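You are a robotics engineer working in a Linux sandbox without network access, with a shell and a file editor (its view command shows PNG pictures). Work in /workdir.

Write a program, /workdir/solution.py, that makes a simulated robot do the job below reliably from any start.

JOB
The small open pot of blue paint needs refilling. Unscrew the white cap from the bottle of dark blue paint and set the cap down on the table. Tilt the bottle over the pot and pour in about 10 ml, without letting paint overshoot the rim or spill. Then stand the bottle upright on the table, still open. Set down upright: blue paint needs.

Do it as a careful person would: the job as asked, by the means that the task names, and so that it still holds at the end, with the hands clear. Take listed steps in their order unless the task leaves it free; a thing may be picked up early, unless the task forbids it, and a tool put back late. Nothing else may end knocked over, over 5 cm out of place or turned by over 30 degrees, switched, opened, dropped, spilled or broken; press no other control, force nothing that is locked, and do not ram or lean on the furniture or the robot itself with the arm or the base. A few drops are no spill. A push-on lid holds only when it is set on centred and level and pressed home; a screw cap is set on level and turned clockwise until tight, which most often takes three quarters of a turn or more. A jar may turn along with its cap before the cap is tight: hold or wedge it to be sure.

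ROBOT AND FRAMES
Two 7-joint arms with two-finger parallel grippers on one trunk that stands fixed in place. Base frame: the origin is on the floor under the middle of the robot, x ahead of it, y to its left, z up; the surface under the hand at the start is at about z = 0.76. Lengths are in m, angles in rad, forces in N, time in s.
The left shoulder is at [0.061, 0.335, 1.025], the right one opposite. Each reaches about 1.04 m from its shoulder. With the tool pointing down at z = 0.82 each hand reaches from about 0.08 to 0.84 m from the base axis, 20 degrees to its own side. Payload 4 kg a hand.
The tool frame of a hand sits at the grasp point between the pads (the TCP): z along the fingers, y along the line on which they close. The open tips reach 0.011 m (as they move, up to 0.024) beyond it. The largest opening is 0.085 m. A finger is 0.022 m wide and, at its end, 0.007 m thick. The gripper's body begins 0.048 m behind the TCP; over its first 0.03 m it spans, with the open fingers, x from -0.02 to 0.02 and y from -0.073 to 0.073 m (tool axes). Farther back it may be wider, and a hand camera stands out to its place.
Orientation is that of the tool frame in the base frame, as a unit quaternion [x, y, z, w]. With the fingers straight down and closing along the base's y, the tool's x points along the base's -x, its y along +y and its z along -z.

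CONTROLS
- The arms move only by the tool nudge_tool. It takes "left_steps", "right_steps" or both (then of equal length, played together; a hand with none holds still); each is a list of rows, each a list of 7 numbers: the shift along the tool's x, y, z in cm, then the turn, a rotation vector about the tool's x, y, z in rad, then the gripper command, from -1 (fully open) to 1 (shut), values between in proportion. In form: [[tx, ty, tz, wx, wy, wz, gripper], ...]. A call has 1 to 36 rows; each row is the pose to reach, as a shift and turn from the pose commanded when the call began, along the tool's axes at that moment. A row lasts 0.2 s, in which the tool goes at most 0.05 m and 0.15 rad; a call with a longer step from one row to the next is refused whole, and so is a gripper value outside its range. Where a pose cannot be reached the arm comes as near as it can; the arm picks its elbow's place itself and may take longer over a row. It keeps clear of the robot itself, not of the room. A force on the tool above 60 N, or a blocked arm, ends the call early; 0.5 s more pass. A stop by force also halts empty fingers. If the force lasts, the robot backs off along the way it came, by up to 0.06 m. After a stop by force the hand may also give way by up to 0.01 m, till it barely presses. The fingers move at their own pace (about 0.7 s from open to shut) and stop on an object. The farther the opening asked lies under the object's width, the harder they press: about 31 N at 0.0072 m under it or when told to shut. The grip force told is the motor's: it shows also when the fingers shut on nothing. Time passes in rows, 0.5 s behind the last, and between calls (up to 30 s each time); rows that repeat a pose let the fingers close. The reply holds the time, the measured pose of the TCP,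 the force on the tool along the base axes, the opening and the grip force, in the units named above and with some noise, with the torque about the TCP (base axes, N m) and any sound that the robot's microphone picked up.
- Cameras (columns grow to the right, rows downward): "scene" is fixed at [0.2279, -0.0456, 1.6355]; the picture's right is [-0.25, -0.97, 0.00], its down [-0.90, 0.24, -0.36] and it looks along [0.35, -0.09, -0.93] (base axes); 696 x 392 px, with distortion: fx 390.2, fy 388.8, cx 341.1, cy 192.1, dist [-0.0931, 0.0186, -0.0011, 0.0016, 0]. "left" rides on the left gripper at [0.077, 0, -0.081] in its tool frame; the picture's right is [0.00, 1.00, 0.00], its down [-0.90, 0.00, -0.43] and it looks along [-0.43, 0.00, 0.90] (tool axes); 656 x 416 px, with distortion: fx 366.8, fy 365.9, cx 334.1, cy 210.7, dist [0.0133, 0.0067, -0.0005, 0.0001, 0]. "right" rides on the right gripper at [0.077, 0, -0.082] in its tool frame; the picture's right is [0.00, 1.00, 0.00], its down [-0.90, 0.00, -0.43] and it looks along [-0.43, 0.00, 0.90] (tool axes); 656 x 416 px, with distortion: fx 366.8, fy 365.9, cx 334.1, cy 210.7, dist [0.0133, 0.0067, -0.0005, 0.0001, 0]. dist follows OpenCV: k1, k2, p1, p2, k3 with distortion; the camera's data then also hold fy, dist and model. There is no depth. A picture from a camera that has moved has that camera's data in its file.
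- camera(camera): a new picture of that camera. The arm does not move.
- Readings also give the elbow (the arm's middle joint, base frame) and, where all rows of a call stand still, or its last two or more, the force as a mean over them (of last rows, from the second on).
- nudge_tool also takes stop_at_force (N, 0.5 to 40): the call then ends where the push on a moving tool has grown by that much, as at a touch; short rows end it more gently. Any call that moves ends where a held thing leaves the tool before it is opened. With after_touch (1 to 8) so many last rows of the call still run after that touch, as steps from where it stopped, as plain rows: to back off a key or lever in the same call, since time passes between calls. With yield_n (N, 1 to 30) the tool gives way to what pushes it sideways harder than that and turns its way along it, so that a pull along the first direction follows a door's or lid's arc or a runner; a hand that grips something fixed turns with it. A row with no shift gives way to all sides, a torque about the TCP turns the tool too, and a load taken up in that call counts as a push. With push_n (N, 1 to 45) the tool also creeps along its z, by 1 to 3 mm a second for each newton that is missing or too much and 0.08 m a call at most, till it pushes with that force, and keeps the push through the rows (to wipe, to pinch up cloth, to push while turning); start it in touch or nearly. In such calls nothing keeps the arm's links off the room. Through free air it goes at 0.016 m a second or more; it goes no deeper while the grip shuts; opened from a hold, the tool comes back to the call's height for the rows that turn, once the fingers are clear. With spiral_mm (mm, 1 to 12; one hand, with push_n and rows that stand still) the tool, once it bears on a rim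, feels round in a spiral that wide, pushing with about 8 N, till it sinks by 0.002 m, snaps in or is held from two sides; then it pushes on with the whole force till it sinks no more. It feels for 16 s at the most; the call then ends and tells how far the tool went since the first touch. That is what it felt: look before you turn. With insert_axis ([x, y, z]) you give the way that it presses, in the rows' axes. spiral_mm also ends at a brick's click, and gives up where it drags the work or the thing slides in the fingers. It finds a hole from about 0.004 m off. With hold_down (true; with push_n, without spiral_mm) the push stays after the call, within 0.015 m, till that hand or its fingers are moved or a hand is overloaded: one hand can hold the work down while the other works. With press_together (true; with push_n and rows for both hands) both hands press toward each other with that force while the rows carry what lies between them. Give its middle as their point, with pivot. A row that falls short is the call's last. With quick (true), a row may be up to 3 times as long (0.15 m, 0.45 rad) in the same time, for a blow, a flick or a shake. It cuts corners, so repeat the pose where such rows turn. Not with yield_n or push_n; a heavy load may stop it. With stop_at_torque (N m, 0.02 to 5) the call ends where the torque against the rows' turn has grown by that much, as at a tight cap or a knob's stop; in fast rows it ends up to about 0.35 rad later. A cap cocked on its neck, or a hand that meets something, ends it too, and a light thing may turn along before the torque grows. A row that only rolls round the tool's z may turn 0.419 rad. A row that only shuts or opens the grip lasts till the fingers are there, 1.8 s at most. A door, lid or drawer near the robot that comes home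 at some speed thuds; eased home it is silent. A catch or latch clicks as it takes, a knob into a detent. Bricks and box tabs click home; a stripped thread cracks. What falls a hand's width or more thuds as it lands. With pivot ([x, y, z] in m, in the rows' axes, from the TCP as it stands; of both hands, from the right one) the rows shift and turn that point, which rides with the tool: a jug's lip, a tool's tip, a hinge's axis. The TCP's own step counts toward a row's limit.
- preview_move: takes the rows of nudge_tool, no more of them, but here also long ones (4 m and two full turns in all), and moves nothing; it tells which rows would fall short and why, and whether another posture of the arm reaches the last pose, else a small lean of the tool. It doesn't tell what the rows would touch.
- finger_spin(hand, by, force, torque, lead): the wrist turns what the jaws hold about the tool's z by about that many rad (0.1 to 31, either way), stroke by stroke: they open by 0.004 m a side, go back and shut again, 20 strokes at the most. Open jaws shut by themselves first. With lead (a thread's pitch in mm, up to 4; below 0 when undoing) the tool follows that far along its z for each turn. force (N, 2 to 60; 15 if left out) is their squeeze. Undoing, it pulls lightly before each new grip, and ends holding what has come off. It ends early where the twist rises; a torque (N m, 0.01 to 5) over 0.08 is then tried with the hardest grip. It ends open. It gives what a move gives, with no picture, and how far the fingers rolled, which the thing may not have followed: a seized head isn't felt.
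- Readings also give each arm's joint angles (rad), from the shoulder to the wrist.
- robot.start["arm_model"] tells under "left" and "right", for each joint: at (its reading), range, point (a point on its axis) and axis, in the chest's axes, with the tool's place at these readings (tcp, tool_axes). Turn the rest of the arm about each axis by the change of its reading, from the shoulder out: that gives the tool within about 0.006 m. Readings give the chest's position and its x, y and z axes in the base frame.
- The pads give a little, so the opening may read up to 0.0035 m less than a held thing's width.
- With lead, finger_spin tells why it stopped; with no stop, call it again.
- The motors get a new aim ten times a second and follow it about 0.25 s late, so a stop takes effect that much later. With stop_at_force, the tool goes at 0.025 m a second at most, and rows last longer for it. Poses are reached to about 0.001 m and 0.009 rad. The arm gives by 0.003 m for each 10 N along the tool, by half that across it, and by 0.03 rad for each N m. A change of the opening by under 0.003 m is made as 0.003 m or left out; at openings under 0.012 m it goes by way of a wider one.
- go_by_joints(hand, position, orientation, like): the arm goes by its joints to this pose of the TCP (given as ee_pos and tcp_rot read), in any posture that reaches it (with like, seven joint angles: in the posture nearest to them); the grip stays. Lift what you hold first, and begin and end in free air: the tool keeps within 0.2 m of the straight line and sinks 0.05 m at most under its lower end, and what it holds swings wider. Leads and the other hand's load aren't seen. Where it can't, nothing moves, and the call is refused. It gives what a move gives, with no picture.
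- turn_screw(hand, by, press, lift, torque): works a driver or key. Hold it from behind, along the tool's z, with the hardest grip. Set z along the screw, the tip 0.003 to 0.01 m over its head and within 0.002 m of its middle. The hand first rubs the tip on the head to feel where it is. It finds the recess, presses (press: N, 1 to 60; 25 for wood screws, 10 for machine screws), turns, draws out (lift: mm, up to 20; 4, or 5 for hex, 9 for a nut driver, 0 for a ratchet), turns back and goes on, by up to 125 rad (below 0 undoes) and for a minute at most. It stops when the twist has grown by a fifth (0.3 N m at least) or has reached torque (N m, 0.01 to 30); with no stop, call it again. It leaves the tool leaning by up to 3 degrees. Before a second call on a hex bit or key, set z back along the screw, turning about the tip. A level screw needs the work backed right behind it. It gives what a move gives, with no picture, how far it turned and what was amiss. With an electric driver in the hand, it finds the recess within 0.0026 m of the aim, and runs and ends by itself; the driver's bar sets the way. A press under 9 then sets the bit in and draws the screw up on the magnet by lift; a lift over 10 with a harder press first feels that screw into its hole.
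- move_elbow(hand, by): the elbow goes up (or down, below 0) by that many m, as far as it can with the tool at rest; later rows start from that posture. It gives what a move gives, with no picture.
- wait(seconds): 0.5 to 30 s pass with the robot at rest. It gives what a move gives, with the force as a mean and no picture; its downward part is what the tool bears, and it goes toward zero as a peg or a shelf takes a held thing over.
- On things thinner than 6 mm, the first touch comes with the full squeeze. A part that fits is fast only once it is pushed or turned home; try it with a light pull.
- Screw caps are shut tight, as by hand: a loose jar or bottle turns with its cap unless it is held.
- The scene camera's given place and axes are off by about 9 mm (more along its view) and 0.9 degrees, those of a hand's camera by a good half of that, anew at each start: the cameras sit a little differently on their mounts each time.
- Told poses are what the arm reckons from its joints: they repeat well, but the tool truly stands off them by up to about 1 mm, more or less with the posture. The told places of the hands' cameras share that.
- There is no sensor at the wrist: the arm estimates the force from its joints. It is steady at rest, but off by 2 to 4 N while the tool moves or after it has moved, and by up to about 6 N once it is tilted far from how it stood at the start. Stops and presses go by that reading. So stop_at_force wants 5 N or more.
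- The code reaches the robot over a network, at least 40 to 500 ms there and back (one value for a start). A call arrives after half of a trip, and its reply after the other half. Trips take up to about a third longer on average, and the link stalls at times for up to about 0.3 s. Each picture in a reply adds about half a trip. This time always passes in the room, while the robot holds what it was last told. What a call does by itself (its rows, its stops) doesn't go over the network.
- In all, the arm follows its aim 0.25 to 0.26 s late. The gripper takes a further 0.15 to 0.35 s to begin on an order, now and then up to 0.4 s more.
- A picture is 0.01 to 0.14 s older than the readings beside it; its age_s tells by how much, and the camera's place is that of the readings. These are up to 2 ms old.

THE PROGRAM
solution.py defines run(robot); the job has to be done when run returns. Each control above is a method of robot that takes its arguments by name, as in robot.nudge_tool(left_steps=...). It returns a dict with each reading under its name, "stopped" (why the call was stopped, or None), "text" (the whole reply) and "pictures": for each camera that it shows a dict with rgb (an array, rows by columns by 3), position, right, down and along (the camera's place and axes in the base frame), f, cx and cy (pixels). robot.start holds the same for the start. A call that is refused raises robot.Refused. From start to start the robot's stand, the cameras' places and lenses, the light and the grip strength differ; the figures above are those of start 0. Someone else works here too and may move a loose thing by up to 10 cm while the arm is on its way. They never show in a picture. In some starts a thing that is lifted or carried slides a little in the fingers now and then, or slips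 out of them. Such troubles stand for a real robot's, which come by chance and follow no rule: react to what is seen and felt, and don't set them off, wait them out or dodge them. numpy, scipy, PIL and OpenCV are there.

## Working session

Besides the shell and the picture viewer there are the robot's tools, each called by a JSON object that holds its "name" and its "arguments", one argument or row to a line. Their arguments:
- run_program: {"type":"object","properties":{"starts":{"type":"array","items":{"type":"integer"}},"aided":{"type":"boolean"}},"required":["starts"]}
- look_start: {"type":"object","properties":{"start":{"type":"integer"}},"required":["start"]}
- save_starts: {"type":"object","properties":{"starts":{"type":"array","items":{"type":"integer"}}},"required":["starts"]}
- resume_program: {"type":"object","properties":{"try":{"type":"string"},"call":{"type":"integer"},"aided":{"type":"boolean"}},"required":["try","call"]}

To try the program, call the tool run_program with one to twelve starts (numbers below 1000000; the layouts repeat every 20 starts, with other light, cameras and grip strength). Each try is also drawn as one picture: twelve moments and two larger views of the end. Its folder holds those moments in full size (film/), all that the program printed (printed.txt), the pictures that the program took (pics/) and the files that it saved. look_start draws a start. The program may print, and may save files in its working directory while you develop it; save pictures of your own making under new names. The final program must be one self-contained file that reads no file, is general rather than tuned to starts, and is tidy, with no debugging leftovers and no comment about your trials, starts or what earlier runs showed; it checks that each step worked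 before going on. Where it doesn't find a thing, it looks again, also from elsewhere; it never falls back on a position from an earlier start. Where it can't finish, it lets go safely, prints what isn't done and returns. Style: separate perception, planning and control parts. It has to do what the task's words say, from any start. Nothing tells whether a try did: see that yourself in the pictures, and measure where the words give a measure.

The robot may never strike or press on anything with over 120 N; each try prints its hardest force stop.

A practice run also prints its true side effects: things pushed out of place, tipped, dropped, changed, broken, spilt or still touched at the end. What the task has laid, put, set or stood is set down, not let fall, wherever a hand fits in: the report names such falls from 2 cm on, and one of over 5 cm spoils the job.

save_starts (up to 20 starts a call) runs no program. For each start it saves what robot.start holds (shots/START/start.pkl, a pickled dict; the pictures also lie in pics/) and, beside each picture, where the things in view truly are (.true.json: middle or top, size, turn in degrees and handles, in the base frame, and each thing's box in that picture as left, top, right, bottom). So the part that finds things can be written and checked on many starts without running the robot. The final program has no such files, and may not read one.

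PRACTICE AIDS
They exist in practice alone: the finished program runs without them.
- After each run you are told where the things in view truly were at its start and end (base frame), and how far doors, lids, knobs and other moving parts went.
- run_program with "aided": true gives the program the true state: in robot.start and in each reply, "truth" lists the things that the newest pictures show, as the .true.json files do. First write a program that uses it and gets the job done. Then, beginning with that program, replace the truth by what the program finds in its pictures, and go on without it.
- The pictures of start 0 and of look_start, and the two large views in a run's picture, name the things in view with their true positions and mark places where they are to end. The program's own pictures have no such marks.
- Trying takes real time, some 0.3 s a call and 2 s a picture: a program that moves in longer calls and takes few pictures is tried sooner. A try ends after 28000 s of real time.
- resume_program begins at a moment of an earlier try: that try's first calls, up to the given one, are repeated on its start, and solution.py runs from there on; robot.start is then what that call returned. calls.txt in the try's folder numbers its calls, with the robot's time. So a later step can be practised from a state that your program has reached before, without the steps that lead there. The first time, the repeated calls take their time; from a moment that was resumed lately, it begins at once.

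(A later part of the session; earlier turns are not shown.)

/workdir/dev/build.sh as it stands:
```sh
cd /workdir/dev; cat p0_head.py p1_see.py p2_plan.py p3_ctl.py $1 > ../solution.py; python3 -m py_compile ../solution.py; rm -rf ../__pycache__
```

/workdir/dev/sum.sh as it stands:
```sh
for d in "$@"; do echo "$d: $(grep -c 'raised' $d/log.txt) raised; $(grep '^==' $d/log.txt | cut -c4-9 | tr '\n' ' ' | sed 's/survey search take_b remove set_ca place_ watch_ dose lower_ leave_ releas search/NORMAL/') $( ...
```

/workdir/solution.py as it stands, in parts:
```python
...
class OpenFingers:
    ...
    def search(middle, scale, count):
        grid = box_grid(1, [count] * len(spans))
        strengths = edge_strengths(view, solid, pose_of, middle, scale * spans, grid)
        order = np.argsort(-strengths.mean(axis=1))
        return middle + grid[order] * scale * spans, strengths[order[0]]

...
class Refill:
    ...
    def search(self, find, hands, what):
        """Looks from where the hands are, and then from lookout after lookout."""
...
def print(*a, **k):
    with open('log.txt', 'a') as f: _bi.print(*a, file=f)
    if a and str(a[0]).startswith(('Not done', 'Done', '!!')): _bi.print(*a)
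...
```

{"name": "run_program", "arguments": {
  "starts": [6,9,10,11],
  "aided": true
}}

```text
start 6: the program ran to its end; ended at 231 s after 153 calls; force stops 0; side effects: none; picture: runs/033_start6/film.png
truly, at the start (base frame, m): blue paint bottle middle [0.49, 0.0, 0.81], turned -90.0 degrees; blue paint pot middle [0.49, -0.15, 0.774], turned -90.0 degrees; craft table top [0.72, -0.15, 0.76], turned -90.0 degrees; paint bottle cap middle [0.49, 0.0, 0.856], turned -90.0 degrees; small mixing cup middle [0.645, 0.195, 0.78], turned -90.0 degrees; turntable plate middle [0.68, -0.42, 0.788], turned to -0.0 degrees (shut 0.0, open 360.0); slate blue oval stone middle [0.728, -0.17, 0.77], turned -87.0 degrees; painting turntable middle [0.68, -0.42, 0.77], turned -90.0 degrees; cotton swab middle [0.741, -0.335, 0.762], turned -100.0 degrees; paper towel middle [0.738, -0.138, 0.76], its own corners [[0.607, 0.01, 0.76], [0.589, -0.269, 0.76], [0.869, -0.287, 0.76], [0.887, -0.007, 0.76]], 100% lying open; cotton swab middle [0.763, -0.335, 0.762], turned -93.0 degrees; bare oval cement stone middle [0.65, 0.31, 0.769], turned -102.0 degrees; pink pot lid middle [0.75, 0.185, 0.784], turned -90.0 degrees; cotton swab middle [0.785, -0.335, 0.762], turned -86.0 degrees; paint bottle cap middle [0.815, 0.075, 0.856], turned -78.0 degrees; pink and white dotting tool middle [0.803, -0.206, 0.766], turned 4.0 degrees
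truly, at the end (base frame, m): blue paint bottle middle [0.492, -0.001, 0.81], turned -89.0 degrees; blue paint pot middle [0.49, -0.15, 0.774], turned -90.0 degrees; craft table top [0.72, -0.15, 0.76], turned -90.0 degrees; paint bottle cap middle [0.414, -0.106, 0.767], turned -90.0 degrees; small mixing cup middle [0.645, 0.195, 0.78], turned -90.0 degrees; slate blue oval stone middle [0.728, -0.17, 0.77], turned -87.0 degrees; turntable plate middle [0.68, -0.42, 0.788], turned to -0.0 degrees (shut 0.0, open 360.0); bare oval cement stone middle [0.65, 0.31, 0.769], turned -102.0 degrees; painting turntable middle [0.68, -0.42, 0.77], turned -90.0 degrees; pink pot lid middle [0.75, 0.185, 0.784], turned -90.0 degrees; cotton swab middle [0.741, -0.335, 0.762], turned -100.0 degrees; wooden stirring stick middle [0.703, 0.27, 0.761], turned -94.0 degrees; pink paint pot middle [0.75, 0.185, 0.773], turned -90.0 degrees; paper towel middle [0.738, -0.138, 0.76], its own corners [[0.607, 0.01, 0.76], [0.589, -0.269, 0.76], [0.869, -0.287, 0.76], [0.887, -0.007, 0.76]], 100% lying open; paint bottle cap middle [0.815, 0.075, 0.856], turned -78.0 degrees; cotton swab middle [0.763, -0.335, 0.762], turned -93.0 degrees
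truly, parts that move: turntable plate turns from 0 (shut) to 360 (open) degrees: -0 at the start, -0 to -0 on the way, -0 at the end
!! inject (0, 0.023)
!! dose 10.62
Done: 10.6 ml poured.

start 9: the program ran to its end; ended at 204 s after 173 calls; force stops 0; side effects: none; picture: runs/033_start9/film.png
truly, at the start (base frame, m): blue paint bottle middle [0.49, 0.0, 0.81], turned -90.0 degrees; blue paint pot middle [0.49, -0.15, 0.774], turned -90.0 degrees; craft table top [0.72, -0.15, 0.76], turned -90.0 degrees; paint bottle cap middle [0.49, 0.0, 0.856], turned -90.0 degrees; small mixing cup middle [0.645, 0.195, 0.78], turned -90.0 degrees; turntable plate middle [0.68, -0.42, 0.788], turned to -0.0 degrees (shut 0.0, open 360.0); slate blue oval stone middle [0.728, -0.17, 0.77], turned -87.0 degrees; cotton swab middle [0.741, -0.335, 0.762], turned -100.0 degrees; bare oval cement stone middle [0.65, 0.31, 0.769], turned -102.0 degrees; cotton swab middle [0.763, -0.335, 0.762], turned -93.0 degrees; paper towel middle [0.738, -0.138, 0.76], its own corners [[0.607, 0.01, 0.76], [0.589, -0.269, 0.76], [0.869, -0.287, 0.76], [0.887, -0.007, 0.76]], 100% lying open; pink pot lid middle [0.75, 0.185, 0.784], turned -90.0 degrees; wooden stirring stick middle [0.703, 0.27, 0.761], turned -94.0 degrees
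truly, at the end (base frame, m): blue paint bottle middle [0.49, 0.0, 0.81], turned -90.0 degrees; blue paint pot middle [0.49, -0.15, 0.774], turned -90.0 degrees; craft table top [0.72, -0.15, 0.76], turned -90.0 degrees; paint bottle cap middle [0.411, -0.1, 0.767], turned -90.0 degrees; small mixing cup middle [0.645, 0.195, 0.78], turned -90.0 degrees; slate blue oval stone middle [0.728, -0.17, 0.77], turned -87.0 degrees; turntable plate middle [0.68, -0.42, 0.788], turned to -0.0 degrees (shut 0.0, open 360.0); painting turntable middle [0.68, -0.42, 0.77], turned -90.0 degrees; pink pot lid middle [0.75, 0.185, 0.784], turned -90.0 degrees; cotton swab middle [0.741, -0.335, 0.762], turned -100.0 degrees; wooden stirring stick middle [0.703, 0.27, 0.761], turned -94.0 degrees; pink paint pot middle [0.75, 0.185, 0.773], turned -90.0 degrees; paper towel middle [0.738, -0.138, 0.76], its own corners [[0.607, 0.01, 0.76], [0.589, -0.269, 0.76], [0.869, -0.287, 0.76], [0.887, -0.007, 0.76]], 100% lying open; cotton swab middle [0.763, -0.335, 0.762], turned -93.0 degrees; paint bottle cap middle [0.815, 0.075, 0.856], turned -78.0 degrees; cotton swab middle [0.785, -0.335, 0.762], turned -86.0 degrees
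truly, parts that move: turntable plate turns from 0 (shut) to 360 (open) degrees: -0 at the start, -0 to -0 on the way, -0 at the end
!! inject (14, 0.012)
!! dose 9.95
Done: 10.0 ml poured.

start 10: the program ran to its end; ended at 210 s after 154 calls; force stops 0; side effects: none; picture: runs/033_start10/film.png
truly, at the start (base frame, m): blue paint bottle middle [0.59, 0.05, 0.81], turned -90.0 degrees; blue paint pot middle [0.59, -0.1, 0.774], turned -90.0 degrees; craft table top [0.82, -0.1, 0.76], turned -90.0 degrees; paint bottle cap middle [0.59, 0.05, 0.856], turned -90.0 degrees
truly, at the end (base frame, m): blue paint bottle middle [0.59, 0.049, 0.81], turned -90.0 degrees; blue paint pot middle [0.59, -0.1, 0.774], turned -90.0 degrees; craft table top [0.82, -0.1, 0.76], turned -90.0 degrees; small mixing cup middle [0.745, 0.245, 0.78], turned -90.0 degrees; paint bottle cap middle [0.495, -0.04, 0.767], turned -90.0 degrees; turntable plate middle [0.78, -0.37, 0.788], turned to -0.0 degrees (shut 0.0, open 360.0); slate blue oval stone middle [0.828, -0.12, 0.77], turned -87.0 degrees; bare oval cement stone middle [0.75, 0.36, 0.769], turned -102.0 degrees; painting turntable middle [0.78, -0.37, 0.77], turned -90.0 degrees; pink pot lid middle [0.85, 0.235, 0.784], turned -90.0 degrees; cotton swab middle [0.841, -0.285, 0.762], turned -100.0 degrees; wooden stirring stick middle [0.803, 0.32, 0.761], turned -94.0 degrees; pink paint pot middle [0.85, 0.235, 0.773], turned -90.0 degrees; paper towel middle [0.838, -0.088, 0.76], its own corners [[0.707, 0.06, 0.76], [0.689, -0.219, 0.76], [0.969, -0.237, 0.76], [0.987, 0.043, 0.76]], 100% lying open; cotton swab middle [0.863, -0.285, 0.762], turned -93.0 degrees; paint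 bottle cap middle [0.915, 0.125, 0.856], turned -78.0 degrees
truly, parts that move: left table drawer slides from 0 (shut) to 320 (open) mm: 0 at the start, 0 to 0 on the way, 0 at the end; turntable plate turns from 0 (shut) to 360 (open) degrees: -0 at the start, -0 to -0 on the way, -0 at the end
!! inject (-6, 0.016)
!! dose 9.96
Done: 10.0 ml poured.

start 11: the program ran to its end; ended at 183 s after 179 calls; force stops 0; side effects: none; picture: runs/033_start11/film.png
truly, at the start (base frame, m): blue paint bottle middle [0.54, 0.05, 0.81], turned -90.0 degrees; blue paint pot middle [0.54, -0.1, 0.774], turned -90.0 degrees; craft table top [0.77, -0.1, 0.76], turned -90.0 degrees; paint bottle cap middle [0.54, 0.05, 0.856], turned -90.0 degrees; small mixing cup middle [0.695, 0.245, 0.78], turned -90.0 degrees; bare oval cement stone middle [0.7, 0.36, 0.769], turned -102.0 degrees; pink pot lid middle [0.8, 0.235, 0.784], turned -90.0 degrees; wooden stirring stick middle [0.753, 0.32, 0.761], turned -94.0 degrees; pink paint pot middle [0.8, 0.235, 0.773], turned -90.0 degrees; paint bottle cap middle [0.865, 0.125, 0.856], turned -78.0 degrees; teal pot lid middle [0.815, 0.31, 0.784], turned -90.0 degrees; teal paint pot middle [0.815, 0.31, 0.773], turned -90.0 degrees; white paint bottle middle [0.865, 0.125, 0.81], turned -78.0 degrees; rough round cement cast middle [0.705, 0.46, 0.77], turned -60.0 degrees; yellow pot lid middle [0.825, 0.385, 0.784], turned -90.0 degrees; paint palette middle [0.818, -0.028, 0.767], turned -96.0 degrees
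truly, at the end (base frame, m): blue paint bottle middle [0.54, 0.05, 0.81], turned -83.0 degrees; blue paint pot middle [0.54, -0.1, 0.774], turned -90.0 degrees; craft table top [0.77, -0.1, 0.76], turned -90.0 degrees; small mixing cup middle [0.695, 0.245, 0.78], turned -90.0 degrees; paint bottle cap middle [0.445, -0.04, 0.767], turned -90.0 degrees; turntable plate middle [0.73, -0.37, 0.788], turned to -0.0 degrees (shut 0.0, open 360.0); slate blue oval stone middle [0.778, -0.12, 0.77], turned -87.0 degrees; bare oval cement stone middle [0.7, 0.36, 0.769], turned -102.0 degrees; painting turntable middle [0.73, -0.37, 0.77], turned -90.0 degrees; pink pot lid middle [0.8, 0.235, 0.784], turned -90.0 degrees; wooden stirring stick middle [0.753, 0.32, 0.761], turned -94.0 degrees; pink paint pot middle [0.8, 0.235, 0.773], turned -90.0 degrees; cotton swab middle [0.791, -0.285, 0.762], turned -100.0 degrees; paper towel middle [0.788, -0.088, 0.76], its own corners [[0.657, 0.061, 0.76], [0.639, -0.219, 0.76], [0.919, -0.237, 0.76], [0.937, 0.043, 0.76]], 100% lying open; cotton swab middle [0.813, -0.285, 0.762], turned -93.0 degrees; paint bottle cap middle [0.865, 0.125, 0.856], turned -78.0 degrees
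truly, parts that move: turntable plate turns from 0 (shut) to 360 (open) degrees: -0 at the start, -0 to -0 on the way, -0 at the end
!! inject (10, 0.021)
!! dose 10.15
Done: 10.1 ml poured.
```

```bash
cd /workdir/runs; sh ../dev/sum.sh 033_start*; grep -n -A32 'INJECT end' 033_start6/log.txt | cut -c1-170
```

```text
033_start10: 0 raised; survey search take_b remove twist_ place_ watch_ INJECT INJECT releas take_b watch_ lift_b dose let_pa lower_ leave_ releas search  onset 92.0 cut 94.9 7.96 flow 0.62 T 0.50 !! inject (-6, 0.016) !! dose 9.96 Done: 10.0 ml poured. 
033_start11: 0 raised; survey search take_b remove twist_ place_ watch_ INJECT INJECT releas take_b watch_ lift_b dose let_pa lower_ leave_ releas search  onset 90.0 cut 94.5 8.43 flow 0.65 T 0.27 !! inject (10, 0.021) !! dose 10.15 Done: 10.1 ml poured. 
033_start6: 0 raised; survey search take_b remove twist_ place_ watch_ INJECT INJECT releas take_b watch_ lift_b dose let_pa lower_ leave_ releas search  onset 96.0 cut 96.7 8.62 flow 0.39 T 0.57 !! inject (0, 0.023) !! dose 10.62 Done: 10.6 ml poured. 
033_start9: 0 raised; survey search take_b remove twist_ place_ watch_ INJECT INJECT releas take_b watch_ lift_b dose let_pa lower_ leave_ releas search  onset 94.0 cut 99.5 8.05 flow 1.19 T 0.33 !! inject (14, 0.012) !! dose 9.95 Done: 10.0 ml poured. 
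88:== INJECT end
89-#36 nudge_ left n=1 t=92.7 [490.6   0.5 829.8] w=34.0 F [1.4, 1.4, -2.3] q -0.33 1.28 -0.56 1.82 -1.30 0.89 2.93  
90-      TRUE blue paint bottle (0.491, -0.001, 0.811) 1
91-#37 cam left
92-    measure_grip [-68.9  -1.   11.4] z[ 99.   0. -14.]
93-#38 cam left
94-    measure_grip [-68.9  -1.   11.4] z[ 99.   0. -15.]
95-#39 nudge_ left n=3 t=96.2 [490.3   1.7 842.5] w=34.0 F [1.4, -0.5, 0.8] q -0.34 1.28 -0.58 1.83 -1.30 0.91 2.93  
96-      TRUE blue paint bottle (0.49, 0.0, 0.824) 2
97-#40 nudge_ left n=17 t=99.9 [490.3   2.3 828.8] w=34.0 F [0.5, -0.7, 1.0] q -0.34 1.31 -0.57 1.81 -1.29 0.91 2.94 stopped in row 14 (left hand): the force on the tool 
98-      TRUE blue paint bottle (0.49, 0.001, 0.81) 1
99-#41 wait left n=0 t=101.3 [490.3   2.3 828.8] w=34.0 F [0.5, -0.7, 1.0] q -0.34 1.31 -0.57 1.81 -1.29 0.91 2.94  
100-#42 cam left
101-    measure_grip [-68.4  -1.1  11.1] z[ 99.   0. -14.]
102-#43 cam left
103-    measure_grip [-68.3  -1.1  11. ] z[ 99.   0. -14.]
104-== release_bottle
105-#44 nudge_ left n=1 t=105.3 [490.3   2.3 828.8] w=85.3 F [0.7, -0.7, 0.7] q -0.34 1.31 -0.57 1.81 -1.29 0.91 2.94  
106-      TRUE blue paint bottle (0.491, 0.0, 0.81) 0
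107-#45 nudge_ left n=11 t=108.4 [490.8 121.9 950. ] w=85.3 F [5.4, -2.3, 0.9] q -0.56 0.98 -0.51 1.86 -1.09 1.16 2.65  
108-#46 nudge_ left n=1 t=109.6 [490.7 121.6 949.5] w=85.3 F [5.4, -2.4, 0.8] q -0.56 0.98 -0.51 1.86 -1.09 1.16 2.65  
109-== take_bottle
110-#47 preview every row is in reach
111-#48 nudge_ left n=3 t=111.6 [490.8 130.9 954.9] w=85.3 F [1.1, -0.6, 0.6] q -0.57 0.95 -0.50 1.86 -1.07 1.18 2.62  
112-#49 cam left
113-    wears_cap False
114-    fit_bottle ([493.2   0.9 760. ] z[  0.   0. 100.], 1.0000)
115-#50 nudge_ left n=7 t=114.7 [493.6 121.  834.3] w=85.3 F [1.4, 1.8, 1.4] q -0.52 1.23 -0.44 1.78 -1.06 1.09 2.81  
116-#51 cam left
117-    wears_cap False
118-    fit_bottle ([492.4   1.3 760. ] z[  0.   0. 100.], 1.0000)
119-#52 nudge_ left n=4 t=117.2 [492.1  50.6 814.4] w=85.3 F [2.6, 0.3, 1.3] q -0.42 1.31 -0.52 1.80 -1.18 0.95 2.89  
120-#53 cam left
```

```bash
cd /workdir/dev; sh build.sh; cd ..; python3 -m pyflakes solution.py 2>&1 | head; python3 - <<'EOF'
import ast,re,collections
src=open('solution.py').read()
t=ast.parse(src)
names=[]
for n in ast.walk(t):
    if isinstance(n,(ast.FunctionDef,ast.ClassDef)): names.append(n.name)
for n in t.body:
    if isinstance(n,ast.Assign):
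        for x in ast.walk(n.targets[0]):
            if isinstance(x,ast.Name): names.append(x.id)
for n in set(names):
    if len(re.findall(r'\b'+n+r'\b',src))<2: print('unused',n)
print(max(len(l) for l in src.splitlines()), len(src.splitlines()))
print([l for l in src.splitlines() if re.search(r'open\(|print\(|truth|pickle|start \d',l)])
EOF
cp solution.py dev/final_034.py
```

```text
python3.13: No module named pyflakes
115 1362
['        print("Not done:", "; ".join(undone + ([str(trouble)] if trouble else [])))', '        print(f"Done: {job.poured:.1f} ml poured.")']
```

{"name": "run_program", "arguments": {
  "starts": [48,49,50,51,52,53,54,55,56,57,58,59]
}}

```text
start 48: the program ran to its end; ended at 155 s after 147 calls; force stops 0; side effects: none; picture: runs/034_start48/film.png
truly, at the start (base frame, m): blue paint bottle middle [0.54, 0.05, 0.81], turned -90.0 degrees; blue paint pot middle [0.54, -0.1, 0.774], turned -90.0 degrees; craft table top [0.77, -0.1, 0.76], turned -90.0 degrees; paint bottle cap middle [0.54, 0.05, 0.856], turned -90.0 degrees; small mixing cup middle [0.695, 0.245, 0.78], turned -90.0 degrees
truly, at the end (base frame, m): blue paint bottle middle [0.538, 0.05, 0.81], turned -103.0 degrees; blue paint pot middle [0.54, -0.1, 0.774], turned -90.0 degrees; craft table top [0.77, -0.1, 0.76], turned -90.0 degrees; small mixing cup middle [0.695, 0.245, 0.78], turned -90.0 degrees; paint bottle cap middle [0.44, -0.036, 0.767], turned -90.0 degrees; slate blue oval stone middle [0.778, -0.12, 0.77], turned -87.0 degrees; turntable plate middle [0.73, -0.37, 0.788], turned to -0.0 degrees (shut 0.0, open 360.0); bare oval cement stone middle [0.7, 0.36, 0.769], turned -102.0 degrees; painting turntable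 middle [0.73, -0.37, 0.77], turned -90.0 degrees; pink pot lid middle [0.8, 0.235, 0.784], turned -90.0 degrees; paper towel middle [0.788, -0.088, 0.76], its own corners [[0.657, 0.06, 0.76], [0.639, -0.219, 0.76], [0.919, -0.237, 0.76], [0.937, 0.043, 0.76]], 100% lying open; cotton swab middle [0.791, -0.285, 0.762], turned -100.0 degrees; wooden stirring stick middle [0.753, 0.32, 0.761], turned -94.0 degrees; pink paint pot middle [0.8, 0.235, 0.773], turned -90.0 degrees; cotton swab middle [0.813, -0.285, 0.762], turned -93.0 degrees; paint bottle cap middle [0.865, 0.125, 0.856], turned -78.0 degrees
truly, parts that move: turntable plate turns from 0 (shut) to 360 (open) degrees: -0 at the start, -0 to -0 on the way, -0 at the end
Done: 10.0 ml poured.

start 49: the program ran to its end; ended at 165 s after 139 calls; force stops 0; side effects: none; picture: runs/034_start49/film.png
truly, at the start (base frame, m): blue paint bottle middle [0.49, 0.0, 0.81], turned -90.0 degrees; blue paint pot middle [0.49, -0.15, 0.774], turned -90.0 degrees; craft table top [0.72, -0.15, 0.76], turned -90.0 degrees; paint bottle cap middle [0.49, 0.0, 0.856], turned -90.0 degrees; small mixing cup middle [0.645, 0.195, 0.78], turned -90.0 degrees; bare oval cement stone middle [0.65, 0.31, 0.769], turned -102.0 degrees; pink pot lid middle [0.75, 0.185, 0.784], turned -90.0 degrees; paint bottle cap middle [0.815, 0.075, 0.856], turned -78.0 degrees; pink paint pot middle [0.75, 0.185, 0.773], turned -90.0 degrees; wooden stirring stick middle [0.703, 0.27, 0.761], turned -94.0 degrees
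truly, at the end (base frame, m): blue paint bottle middle [0.49, -0.001, 0.81], turned -90.0 degrees; blue paint pot middle [0.49, -0.15, 0.774], turned -90.0 degrees; craft table top [0.72, -0.15, 0.76], turned -90.0 degrees; small mixing cup middle [0.645, 0.195, 0.78], turned -90.0 degrees; paint bottle cap middle [0.397, -0.09, 0.767], turned -90.0 degrees; turntable plate middle [0.68, -0.42, 0.788], turned to -0.0 degrees (shut 0.0, open 360.0); slate blue oval stone middle [0.728, -0.17, 0.77], turned -87.0 degrees; painting turntable middle [0.68, -0.42, 0.77], turned -90.0 degrees; pink pot lid middle [0.75, 0.185, 0.784], turned -90.0 degrees; cotton swab middle [0.741, -0.335, 0.762], turned -100.0 degrees; wooden stirring stick middle [0.703, 0.27, 0.761], turned -94.0 degrees; pink paint pot middle [0.75, 0.185, 0.773], turned -90.0 degrees; paper towel middle [0.738, -0.138, 0.76], its own corners [[0.607, 0.011, 0.76], [0.589, -0.269, 0.76], [0.869, -0.287, 0.76], [0.887, -0.007, 0.76]], 100% lying open; cotton swab middle [0.763, -0.335, 0.762], turned -93.0 degrees; cotton swab middle [0.785, -0.335, 0.762], turned -86.0 degrees; white paint bottle middle [0.815, 0.075, 0.81], turned -78.0 degrees
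truly, parts that move: turntable plate turns from 0 (shut) to 360 (open) degrees: -0 at the start, -0 to -0 on the way, -0 at the end
Done: 10.1 ml poured.

start 50: the program ran to its end; ended at 150 s after 148 calls; force stops 0; side effects: none; picture: runs/034_start50/film.png
truly, at the start (base frame, m): blue paint bottle middle [0.59, 0.05, 0.81], turned -90.0 degrees; blue paint pot middle [0.59, -0.1, 0.774], turned -90.0 degrees; craft table top [0.82, -0.1, 0.76], turned -90.0 degrees; paint bottle cap middle [0.59, 0.05, 0.856], turned -90.0 degrees
truly, at the end (base frame, m): blue paint bottle middle [0.59, 0.051, 0.81], turned -108.0 degrees; blue paint pot middle [0.59, -0.1, 0.774], turned -90.0 degrees; craft table top [0.82, -0.1, 0.76], turned -90.0 degrees; small mixing cup middle [0.745, 0.245, 0.78], turned -90.0 degrees; paint bottle cap middle [0.501, -0.045, 0.767], turned -80.0 degrees; turntable plate middle [0.78, -0.37, 0.788], turned to -0.0 degrees (shut 0.0, open 360.0); slate blue oval stone middle [0.828, -0.12, 0.77], turned -87.0 degrees; bare oval cement stone middle [0.75, 0.36, 0.769], turned -102.0 degrees; painting turntable middle [0.78, -0.37, 0.77], turned -90.0 degrees; pink pot lid middle [0.85, 0.235, 0.784], turned -90.0 degrees; cotton swab middle [0.841, -0.285, 0.762], turned -100.0 degrees; wooden stirring stick middle [0.803, 0.32, 0.761], turned -94.0 degrees; pink paint pot middle [0.85, 0.235, 0.773], turned -90.0 degrees; paper towel middle [0.838, -0.088, 0.76], its own corners [[0.707, 0.06, 0.76], [0.689, -0.219, 0.76], [0.969, -0.237, 0.76], [0.987, 0.043, 0.76]], 100% lying open; cotton swab middle [0.863, -0.285, 0.762], turned -93.0 degrees; paint bottle cap middle [0.915, 0.125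, 0.856], turned -78.0 degrees
truly, parts that move: left table drawer slides from 0 (shut) to 320 (open) mm: 0 at the start, 0 to 0 on the way, 0 at the end; turntable plate turns from 0 (shut) to 360 (open) degrees: -0 at the start, -0 to -0 on the way, -0 at the end
Done: 10.2 ml poured.

start 51: the program ran to its end; ended at 194 s after 163 calls; force stops 0; side effects: none; picture: runs/034_start51/film.png
truly, at the start (base frame, m): blue paint bottle middle [0.54, 0.05, 0.81], turned -90.0 degrees; blue paint pot middle [0.54, -0.1, 0.774], turned -90.0 degrees; craft table top [0.77, -0.1, 0.76], turned -90.0 degrees; paint bottle cap middle [0.54, 0.05, 0.856], turned -90.0 degrees; small mixing cup middle [0.695, 0.245, 0.78], turned -90.0 degrees; bare oval cement stone middle [0.7, 0.36, 0.769], turned -102.0 degrees
truly, at the end (base frame, m): blue paint bottle middle [0.539, 0.048, 0.81], turned -92.0 degrees; blue paint pot middle [0.54, -0.1, 0.774], turned -90.0 degrees; craft table top [0.77, -0.1, 0.76], turned -90.0 degrees; small mixing cup middle [0.695, 0.245, 0.78], turned -90.0 degrees; paint bottle cap middle [0.445, -0.04, 0.767], turned -90.0 degrees; slate blue oval stone middle [0.778, -0.12, 0.77], turned -87.0 degrees; turntable plate middle [0.73, -0.37, 0.788], turned to -0.0 degrees (shut 0.0, open 360.0); painting turntable middle [0.73, -0.37, 0.77], turned -90.0 degrees; pink pot lid middle [0.8, 0.235, 0.784], turned -90.0 degrees; cotton swab middle [0.791, -0.285, 0.762], turned -100.0 degrees; wooden stirring stick middle [0.753, 0.32, 0.761], turned -94.0 degrees; pink paint pot middle [0.8, 0.235, 0.773], turned -90.0 degrees; paper towel middle [0.788, -0.088, 0.76], its own corners [[0.657,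 0.06, 0.76], [0.639, -0.219, 0.76], [0.919, -0.237, 0.76], [0.937, 0.043, 0.76]], 100% lying open; cotton swab middle [0.813, -0.285, 0.762], turned -93.0 degrees; cotton swab middle [0.835, -0.285, 0.762], turned -86.0 degrees; pink and white dotting tool middle [0.853, -0.156, 0.766], turned 4.0 degrees
truly, parts that move: left table drawer slides from 0 (shut) to 320 (open) mm: 0 at the start, 0 to 0 on the way, 0 at the end; turntable plate turns from 0 (shut) to 360 (open) degrees: -0 at the start, -0 to -0 on the way, -0 at the end
Done: 10.1 ml poured.

start 52: the program ran to its end; ended at 141 s after 194 calls; force stops 0; side effects: none; picture: runs/034_start52/film.png
truly, at the start (base frame, m): blue paint bottle middle [0.59, 0.05, 0.81], turned -90.0 degrees; blue paint pot middle [0.59, -0.1, 0.774], turned -90.0 degrees; craft table top [0.82, -0.1, 0.76], turned -90.0 degrees; paint bottle cap middle [0.59, 0.05, 0.856], turned -90.0 degrees
truly, at the end (base frame, m): blue paint bottle middle [0.591, 0.05, 0.81], turned -90.0 degrees; blue paint pot middle [0.59, -0.1, 0.774], turned -90.0 degrees; craft table top [0.82, -0.1, 0.76], turned -90.0 degrees; small mixing cup middle [0.745, 0.245, 0.78], turned -90.0 degrees; paint bottle cap middle [0.502, -0.045, 0.767], turned -90.0 degrees; turntable plate middle [0.78, -0.37, 0.788], turned to -0.0 degrees (shut 0.0, open 360.0); slate blue oval stone middle [0.828, -0.12, 0.77], turned -87.0 degrees; bare oval cement stone middle [0.75, 0.36, 0.769], turned -102.0 degrees; painting turntable middle [0.78, -0.37, 0.77], turned -90.0 degrees; pink pot lid middle [0.85, 0.235, 0.784], turned -90.0 degrees; cotton swab middle [0.841, -0.285, 0.762], turned -100.0 degrees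; wooden stirring stick middle [0.803, 0.32, 0.761], turned -94.0 degrees; pink paint pot middle [0.85, 0.235, 0.773], turned -90.0 degrees; paper towel middle [0.838, -0.088, 0.76], its own corners [[0.707, 0.061, 0.76], [0.689, -0.219, 0.76], [0.969, -0.237, 0.76], [0.987, 0.043, 0.76]], 100% lying open; cotton swab middle [0.863, -0.285, 0.762], turned -93.0 degrees; paint bottle cap middle [0.915, 0.125, 0.856], turned -78.0 degrees
truly, parts that move: left table drawer slides from 0 (shut) to 320 (open) mm: 0 at the start, 0 to 0 on the way, 0 at the end; turntable plate turns from 0 (shut) to 360 (open) degrees: -0 at the start, -0 to -0 on the way, -0 at the end
Done: 10.1 ml poured.

start 53: the program ran to its end; ended at 180 s after 124 calls; force stops 0; side effects: none; picture: runs/034_start53/film.png
truly, at the start (base frame, m): blue paint bottle middle [0.54, 0.05, 0.81], turned -90.0 degrees; blue paint pot middle [0.54, -0.1, 0.774], turned -90.0 degrees; craft table top [0.77, -0.1, 0.76], turned -90.0 degrees; paint bottle cap middle [0.54, 0.05, 0.856], turned -90.0 degrees; small mixing cup middle [0.695, 0.245, 0.78], turned -90.0 degrees; bare oval cement stone middle [0.7, 0.36, 0.769], turned -102.0 degrees; turntable plate middle [0.73, -0.37, 0.788], turned to -0.0 degrees (shut 0.0, open 360.0); pink pot lid middle [0.8, 0.235, 0.784], turned -90.0 degrees; wooden stirring stick middle [0.753, 0.32, 0.761], turned -94.0 degrees; painting turntable middle [0.73, -0.37, 0.77], turned -90.0 degrees; pink paint pot middle [0.8, 0.235, 0.773], turned -90.0 degrees; paint bottle cap middle [0.865, 0.125, 0.856], turned -78.0 degrees; teal pot lid middle [0.815, 0.31, 0.784], turned -90.0 degrees; cotton swab middle [0.791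, -0.285, 0.762], turned -100.0 degrees; slate blue oval stone middle [0.778, -0.12, 0.77], turned -87.0 degrees; teal paint pot middle [0.815, 0.31, 0.773], turned -90.0 degrees
truly, at the end (base frame, m): blue paint bottle middle [0.541, 0.05, 0.81], turned -90.0 degrees; blue paint pot middle [0.54, -0.1, 0.774], turned -90.0 degrees; craft table top [0.77, -0.1, 0.76], turned -90.0 degrees; small mixing cup middle [0.695, 0.245, 0.78], turned -90.0 degrees; paint bottle cap middle [0.45, -0.046, 0.767], turned -89.0 degrees; turntable plate middle [0.73, -0.37, 0.788], turned to -0.0 degrees (shut 0.0, open 360.0); slate blue oval stone middle [0.778, -0.12, 0.77], turned -87.0 degrees; bare oval cement stone middle [0.7, 0.36, 0.769], turned -102.0 degrees; painting turntable middle [0.73, -0.37, 0.77], turned -90.0 degrees; pink pot lid middle [0.8, 0.235, 0.784], turned -90.0 degrees; cotton swab middle [0.791, -0.285, 0.762], turned -100.0 degrees; wooden stirring stick middle [0.753, 0.32, 0.761], turned -94.0 degrees; pink paint pot middle [0.8, 0.235, 0.773], turned -90.0 degrees; paper towel middle [0.788, -0.088, 0.76], its own corners [[0.657, 0.06, 0.76], [0.639, -0.219, 0.76], [0.919, -0.237, 0.76], [0.937, 0.043, 0.76]], 100% lying open; cotton swab middle [0.813, -0.285, 0.762], turned -93.0 degrees; paint bottle cap middle [0.865, 0.125, 0.856], turned -78.0 degrees
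truly, parts that move: turntable plate turns from 0 (shut) to 360 (open) degrees: -0 at the start, -0 to -0 on the way, -0 at the end
Done: 9.8 ml poured.

start 54: the program ran to its end; ended at 159 s after 142 calls; force stops 0; side effects: none; picture: runs/034_start54/film.png
truly, at the start (base frame, m): blue paint bottle middle [0.54, 0.05, 0.81], turned -90.0 degrees; blue paint pot middle [0.54, -0.1, 0.774], turned -90.0 degrees; craft table top [0.77, -0.1, 0.76], turned -90.0 degrees; paint bottle cap middle [0.54, 0.05, 0.856], turned -90.0 degrees; small mixing cup middle [0.695, 0.245, 0.78], turned -90.0 degrees; bare oval cement stone middle [0.7, 0.36, 0.769], turned -102.0 degrees
truly, at the end (base frame, m): blue paint bottle middle [0.54, 0.05, 0.81], turned -108.0 degrees; blue paint pot middle [0.54, -0.1, 0.774], turned -90.0 degrees; craft table top [0.77, -0.1, 0.76], turned -90.0 degrees; paint bottle cap middle [0.466, -0.055, 0.767], turned -89.0 degrees; small mixing cup middle [0.695, 0.245, 0.78], turned -90.0 degrees; turntable plate middle [0.73, -0.37, 0.788], turned to -0.0 degrees (shut 0.0, open 360.0); slate blue oval stone middle [0.778, -0.12, 0.77], turned -87.0 degrees; bare oval cement stone middle [0.7, 0.36, 0.769], turned -102.0 degrees; painting turntable middle [0.73, -0.37, 0.77], turned -90.0 degrees; pink pot lid middle [0.8, 0.235, 0.784], turned -90.0 degrees; cotton swab middle [0.791, -0.285, 0.762], turned -100.0 degrees; wooden stirring stick middle [0.753, 0.32, 0.761], turned -94.0 degrees; pink paint pot middle [0.8, 0.235, 0.773], turned -90.0 degrees; paper towel middle [0.788, -0.088, 0.76], its own corners [[0.657, 0.06, 0.76], [0.639, -0.219, 0.76], [0.919, -0.237, 0.76], [0.937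, 0.043, 0.76]], 100% lying open; cotton swab middle [0.813, -0.285, 0.762], turned -93.0 degrees; paint bottle cap middle [0.865, 0.125, 0.856], turned -78.0 degrees
truly, parts that move: turntable plate turns from 0 (shut) to 360 (open) degrees: -0 at the start, -0 to -0 on the way, -0 at the end
Done: 10.1 ml poured.

start 55: the program ran to its end; ended at 155 s after 177 calls; force stops 0; side effects: none; picture: runs/034_start55/film.png
truly, at the start (base frame, m): blue paint bottle middle [0.54, 0.05, 0.81], turned -90.0 degrees; blue paint pot middle [0.54, -0.1, 0.774], turned -90.0 degrees; craft table top [0.77, -0.1, 0.76], turned -90.0 degrees; paint bottle cap middle [0.54, 0.05, 0.856], turned -90.0 degrees; small mixing cup middle [0.695, 0.245, 0.78], turned -90.0 degrees
truly, at the end (base frame, m): blue paint bottle middle [0.54, 0.05, 0.81], turned -90.0 degrees; blue paint pot middle [0.54, -0.1, 0.774], turned -90.0 degrees; craft table top [0.77, -0.1, 0.76], turned -90.0 degrees; small mixing cup middle [0.695, 0.245, 0.78], turned -90.0 degrees; paint bottle cap middle [0.447, -0.04, 0.767], turned -90.0 degrees; turntable plate middle [0.73, -0.37, 0.788], turned to -0.0 degrees (shut 0.0, open 360.0); slate blue oval stone middle [0.778, -0.12, 0.77], turned -87.0 degrees; bare oval cement stone middle [0.7, 0.36, 0.769], turned -102.0 degrees; painting turntable middle [0.73, -0.37, 0.77], turned -90.0 degrees; pink pot lid middle [0.8, 0.235, 0.784], turned -90.0 degrees; cotton swab middle [0.791, -0.285, 0.762], turned -100.0 degrees; wooden stirring stick middle [0.753, 0.32, 0.761], turned -94.0 degrees; pink paint pot middle [0.8, 0.235, 0.773], turned -90.0 degrees; paper towel middle [0.788, -0.088, 0.76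], its own corners [[0.657, 0.061, 0.76], [0.639, -0.219, 0.76], [0.919, -0.237, 0.76], [0.937, 0.043, 0.76]], 100% lying open; cotton swab middle [0.813, -0.285, 0.762], turned -93.0 degrees; paint bottle cap middle [0.865, 0.125, 0.856], turned -78.0 degrees
truly, parts that move: turntable plate turns from 0 (shut) to 360 (open) degrees: -0 at the start, -0 to -0 on the way, -0 at the end
Done: 10.0 ml poured.

start 56: the program ran to its end; ended at 184 s after 124 calls; force stops 0; side effects: none; picture: runs/034_start56/film.png
truly, at the start (base frame, m): blue paint bottle middle [0.54, 0.05, 0.81], turned -90.0 degrees; blue paint pot middle [0.54, -0.1, 0.774], turned -90.0 degrees; craft table top [0.77, -0.1, 0.76], turned -90.0 degrees; paint bottle cap middle [0.54, 0.05, 0.856], turned -90.0 degrees; small mixing cup middle [0.695, 0.245, 0.78], turned -90.0 degrees
truly, at the end (base frame, m): blue paint bottle middle [0.54, 0.05, 0.81], turned -90.0 degrees; blue paint pot middle [0.54, -0.1, 0.774], turned -90.0 degrees; craft table top [0.77, -0.1, 0.76], turned -90.0 degrees; paint bottle cap middle [0.451, -0.046, 0.767], turned -75.0 degrees; small mixing cup middle [0.695, 0.245, 0.78], turned -90.0 degrees; turntable plate middle [0.73, -0.37, 0.788], turned to -0.0 degrees (shut 0.0, open 360.0); slate blue oval stone middle [0.778, -0.12, 0.77], turned -87.0 degrees; bare oval cement stone middle [0.7, 0.36, 0.769], turned -102.0 degrees; pink pot lid middle [0.8, 0.235, 0.784], turned -90.0 degrees; painting turntable middle [0.73, -0.37, 0.77], turned -90.0 degrees; wooden stirring stick middle [0.753, 0.32, 0.761], turned -94.0 degrees; pink paint pot middle [0.8, 0.235, 0.773], turned -90.0 degrees; cotton swab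 middle [0.791, -0.285, 0.762], turned -100.0 degrees; paper towel middle [0.788, -0.088, 0.76], its own corners [[0.657, 0.06, 0.76], [0.639, -0.219, 0.76], [0.919, -0.237, 0.76], [0.937, 0.043, 0.76]], 100% lying open; paint bottle cap middle [0.865, 0.125, 0.856], turned -78.0 degrees; cotton swab middle [0.813, -0.285, 0.762], turned -93.0 degrees
truly, parts that move: turntable plate turns from 0 (shut) to 360 (open) degrees: -0 at the start, -0 to -0 on the way, -0 at the end
Done: 9.7 ml poured.

start 57: the program ran to its end; ended at 172 s after 135 calls; force stops 0; side effects: none; picture: runs/034_start57/film.png
truly, at the start (base frame, m): blue paint bottle middle [0.54, 0.05, 0.81], turned -90.0 degrees; blue paint pot middle [0.54, -0.1, 0.774], turned -90.0 degrees; craft table top [0.77, -0.1, 0.76], turned -90.0 degrees; paint bottle cap middle [0.54, 0.05, 0.856], turned -90.0 degrees; turntable plate middle [0.73, -0.37, 0.788], turned to -0.0 degrees (shut 0.0, open 360.0); painting turntable middle [0.73, -0.37, 0.77], turned -90.0 degrees; slate blue oval stone middle [0.778, -0.12, 0.77], turned -87.0 degrees; cotton swab middle [0.791, -0.285, 0.762], turned -100.0 degrees; cotton swab middle [0.813, -0.285, 0.762], turned -93.0 degrees; small mixing cup middle [0.695, 0.245, 0.78], turned -90.0 degrees; paper towel middle [0.788, -0.088, 0.76], its own corners [[0.657, 0.06, 0.76], [0.639, -0.219, 0.76], [0.919, -0.237, 0.76], [0.937, 0.043, 0.76]], 100% lying open; cotton swab middle [0.835, -0.285, 0.762], turned -86.0 degrees
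truly, at the end (base frame, m): blue paint bottle middle [0.54, 0.05, 0.81], turned -90.0 degrees; blue paint pot middle [0.54, -0.1, 0.774], turned -90.0 degrees; craft table top [0.77, -0.1, 0.76], turned -90.0 degrees; small mixing cup middle [0.695, 0.245, 0.78], turned -90.0 degrees; paint bottle cap middle [0.446, -0.039, 0.767], turned -90.0 degrees; slate blue oval stone middle [0.778, -0.12, 0.77], turned -87.0 degrees; turntable plate middle [0.73, -0.37, 0.788], turned to -0.0 degrees (shut 0.0, open 360.0); bare oval cement stone middle [0.7, 0.36, 0.769], turned -102.0 degrees; pink pot lid middle [0.8, 0.235, 0.784], turned -90.0 degrees; painting turntable middle [0.73, -0.37, 0.77], turned -90.0 degrees; wooden stirring stick middle [0.753, 0.32, 0.761], turned -94.0 degrees; pink paint pot middle [0.8, 0.235, 0.773], turned -90.0 degrees; cotton swab middle [0.791, -0.285, 0.762], turned -100.0 degrees; paper towel middle [0.788, -0.088, 0.76], its own corners [[0.657, 0.06, 0.76], [0.639, -0.219, 0.76], [0.919, -0.237, 0.76], [0.937, 0.043, 0.76]], 100% lying open; paint bottle cap middle [0.865, 0.125, 0.856], turned -78.0 degrees; cotton swab middle [0.813, -0.285, 0.762], turned -93.0 degrees
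truly, parts that move: turntable plate turns from 0 (shut) to 360 (open) degrees: -0 at the start, -0 to -0 on the way, -0 at the end
Done: 10.0 ml poured.

start 58: the program ran to its end; ended at 137 s after 172 calls; force stops 0; side effects: none; picture: runs/034_start58/film.png
truly, at the start (base frame, m): blue paint bottle middle [0.54, 0.05, 0.81], turned -90.0 degrees; blue paint pot middle [0.54, -0.1, 0.774], turned -90.0 degrees; craft table top [0.77, -0.1, 0.76], turned -90.0 degrees; paint bottle cap middle [0.54, 0.05, 0.856], turned -90.0 degrees; small mixing cup middle [0.695, 0.245, 0.78], turned -90.0 degrees
truly, at the end (base frame, m): blue paint bottle middle [0.538, 0.05, 0.81], turned -91.0 degrees; blue paint pot middle [0.54, -0.1, 0.774], turned -90.0 degrees; craft table top [0.77, -0.1, 0.76], turned -90.0 degrees; small mixing cup middle [0.695, 0.245, 0.78], turned -90.0 degrees; paint bottle cap middle [0.445, -0.04, 0.767], turned -91.0 degrees; turntable plate middle [0.73, -0.37, 0.788], turned to -0.0 degrees (shut 0.0, open 360.0); slate blue oval stone middle [0.778, -0.12, 0.77], turned -87.0 degrees; bare oval cement stone middle [0.7, 0.36, 0.769], turned -102.0 degrees; painting turntable middle [0.73, -0.37, 0.77], turned -90.0 degrees; pink pot lid middle [0.8, 0.235, 0.784], turned -90.0 degrees; wooden stirring stick middle [0.753, 0.32, 0.761], turned -94.0 degrees; pink paint pot middle [0.8, 0.235, 0.773], turned -90.0 degrees; cotton swab middle [0.791, -0.285, 0.762], turned -100.0 degrees; paper towel middle [0.788, -0.088, 0.76], its own corners [[0.657, 0.06, 0.76], [0.639, -0.219, 0.76], [0.919, -0.237, 0.76], [0.937, 0.043, 0.76]], 100% lying open; paint bottle cap middle [0.865, 0.125,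 0.856], turned -78.0 degrees; cotton swab middle [0.813, -0.285, 0.762], turned -93.0 degrees
truly, parts that move: turntable plate turns from 0 (shut) to 360 (open) degrees: -0 at the start, -0 to -0 on the way, -0 at the end
Done: 10.1 ml poured.

start 59: the program ran to its end; ended at 146 s after 191 calls; force stops 0; side effects: none; picture: runs/034_start59/film.png
truly, at the start (base frame, m): blue paint bottle middle [0.54, 0.05, 0.81], turned -90.0 degrees; blue paint pot middle [0.54, -0.1, 0.774], turned -90.0 degrees; craft table top [0.77, -0.1, 0.76], turned -90.0 degrees; paint bottle cap middle [0.54, 0.05, 0.856], turned -90.0 degrees; turntable plate middle [0.73, -0.37, 0.788], turned to -0.0 degrees (shut 0.0, open 360.0); painting turntable middle [0.73, -0.37, 0.77], turned -90.0 degrees; slate blue oval stone middle [0.778, -0.12, 0.77], turned -87.0 degrees; cotton swab middle [0.791, -0.285, 0.762], turned -100.0 degrees; paper towel middle [0.788, -0.088, 0.76], its own corners [[0.657, 0.06, 0.76], [0.639, -0.219, 0.76], [0.919, -0.237, 0.76], [0.937, 0.043, 0.76]], 100% lying open; cotton swab middle [0.813, -0.285, 0.762], turned -93.0 degrees; small mixing cup middle [0.695, 0.245, 0.78], turned -90.0 degrees; cotton swab middle [0.835, -0.285, 0.762], turned -86.0 degrees
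truly, at the end (base frame, m): blue paint bottle middle [0.541, 0.051, 0.81], turned -80.0 degrees; blue paint pot middle [0.54, -0.1, 0.774], turned -90.0 degrees; craft table top [0.77, -0.1, 0.76], turned -90.0 degrees; paint bottle cap middle [0.47, -0.06, 0.767], turned -90.0 degrees; small mixing cup middle [0.695, 0.245, 0.78], turned -90.0 degrees; turntable plate middle [0.73, -0.37, 0.788], turned to -0.0 degrees (shut 0.0, open 360.0); slate blue oval stone middle [0.778, -0.12, 0.77], turned -87.0 degrees; bare oval cement stone middle [0.7, 0.36, 0.769], turned -102.0 degrees; painting turntable middle [0.73, -0.37, 0.77], turned -90.0 degrees; pink pot lid middle [0.8, 0.235, 0.784], turned -90.0 degrees; cotton swab middle [0.791, -0.285, 0.762], turned -100.0 degrees; wooden stirring stick middle [0.753, 0.32, 0.761], turned -94.0 degrees; pink paint pot middle [0.8, 0.235, 0.773], turned -90.0 degrees; paper towel middle [0.788, -0.088, 0.76], its own corners [[0.657, 0.06, 0.76], [0.639, -0.219, 0.76], [0.919, -0.237, 0.76], [0.937, 0.043, 0.76]], 100% lying open; cotton swab middle [0.813, -0.285, 0.762], turned -93.0 degrees; paint bottle cap middle [0.865, 0.125, 0.856], turned -78.0 degrees
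truly, parts that move: turntable plate turns from 0 (shut) to 360 (open) degrees: -0 at the start, -0 to -0 on the way, -0 at the end
Done: 9.9 ml poured.
```

View /workdir/runs/034_start51/film.png

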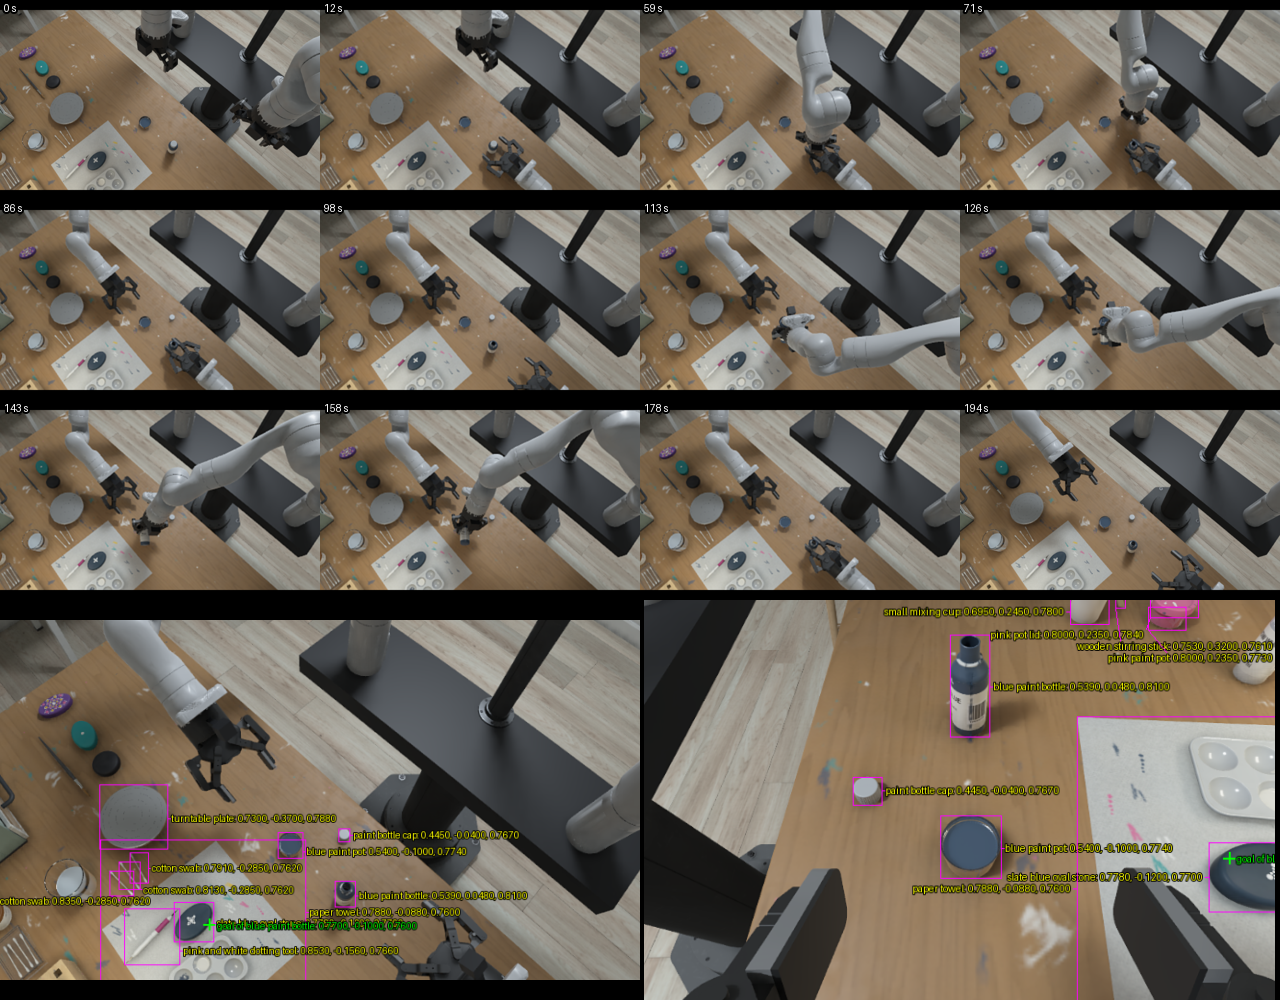

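```bash
cd /workdir/runs; ls 034_start51 034_start51/film; ls 034_start51/pics | wc -l; ls 034_start51/pics | head -12; head -c 1500 034_start51/calls.txt; echo; for d in 034_start*; do echo "$d $(grep -c . $d/calls.txt) spins $(grep -c finger_spin $d/calls.txt) waits $(grep -c 'wait' $d/calls.txt) previews $(grep -c preview $d/calls.txt)"; done
```

```text
034_start51:
calls.txt
film
film.png
pics
printed.txt
solution.py

034_start51/film:
00_0s.png
01_12s.png
02_59s.png
03_71s.png
04_86s.png
05_98s.png
06_113s.png
07_126s.png
08_143s.png
09_158s.png
10_178s.png
11_194s.png
180
000_left.json
000_left.png
000_right.json
000_right.png
000_scene.json
000_scene.png
001_left.json
001_left.png
005_left.json
005_left.png
007_left.json
007_left.png
1 0.4 s camera
2 1.3 s preview_move
3 5.4 s nudge_tool
4 5.7 s camera
5 8.1 s nudge_tool
6 8.4 s camera
7 10.2 s nudge_tool
8 10.4 s camera
9 12.0 s nudge_tool
10 12.3 s camera
11 14.5 s nudge_tool
12 17.8 s nudge_tool
13 18.1 s camera
14 20.7 s nudge_tool
15 22.7 s nudge_tool
16 58.5 s finger_spin
17 60.2 s nudge_tool
18 60.5 s preview_move
19 62.6 s nudge_tool
20 62.9 s camera
21 64.7 s nudge_tool
22 68.1 s nudge_tool
23 69.3 s wait
24 70.6 s nudge_tool
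25 72.4 s nudge_tool
26 72.6 s camera
27 73.0 s camera
28 73.4 s camera
29 74.1 s preview_move
30 78.4 s nudge_tool
31 78.6 s camera
32 79.1 s camera
33 80.4 s nudge_tool
34 80.6 s camera
35 81.3 s camera
36 82.7 s nudge_tool
37 85.9 s nudge_tool
38 87.1 s wait
39 87.4 s camera
40 88.0 s camera
41 90.2 s nudge_tool
42 93.1 s nudge_tool
43 94.1 s nudge_tool
44 94.3 s preview_move
45 95.7 s nudge_tool
46 95.9 s camera
47 98.3 s nudge_tool
48 98.5 s camera
49 100.3 s nudge_tool
50 100.6 s camera
51 102.2 s nudge_tool
52 102.4 s camera
53 104.6 s nudge_tool
54 104.8 s preview_move
55 107.0 s nudge_tool
56 107.2 s camera
57 107.6 s camera
58 108.9 s nudge_tool
59 109.1 s camera
60 109.8 s preview_move
61 113.3 s nudge_tool
62 113.5 s camera
63 115.0 s nudge_tool
64 116.2 s wait
65 117.4 s wait
66 117.7 s camera
67 118.0 s camera
68 118.4 s camera
69 119.8 s wait
70 120.0 s camera
71 120.4 s camera
72 121.8 s nudge_tool
73 122.0 s camera
74 122.4 s camera
75 123.8 s nudge_tool
76 124.0 s camera
77 124.4 s camera
78 125.9 s nudge_t
034_start48 147 spins 1 waits 9 previews 5
034_start49 139 spins 1 waits 9 previews 5
034_start50 148 spins 1 waits 9 previews 5
034_start51 163 spins 1 waits 10 previews 7
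034_start52 194 spins 1 waits 9 previews 5
034_start53 124 spins 1 waits 9 previews 5
034_start54 142 spins 1 waits 9 previews 5
034_start55 177 spins 1 waits 9 previews 5
034_start56 124 spins 1 waits 9 previews 5
034_start57 135 spins 1 waits 9 previews 5
034_start58 172 spins 1 waits 9 previews 5
034_start59 191 spins 1 waits 9 previews 5
```

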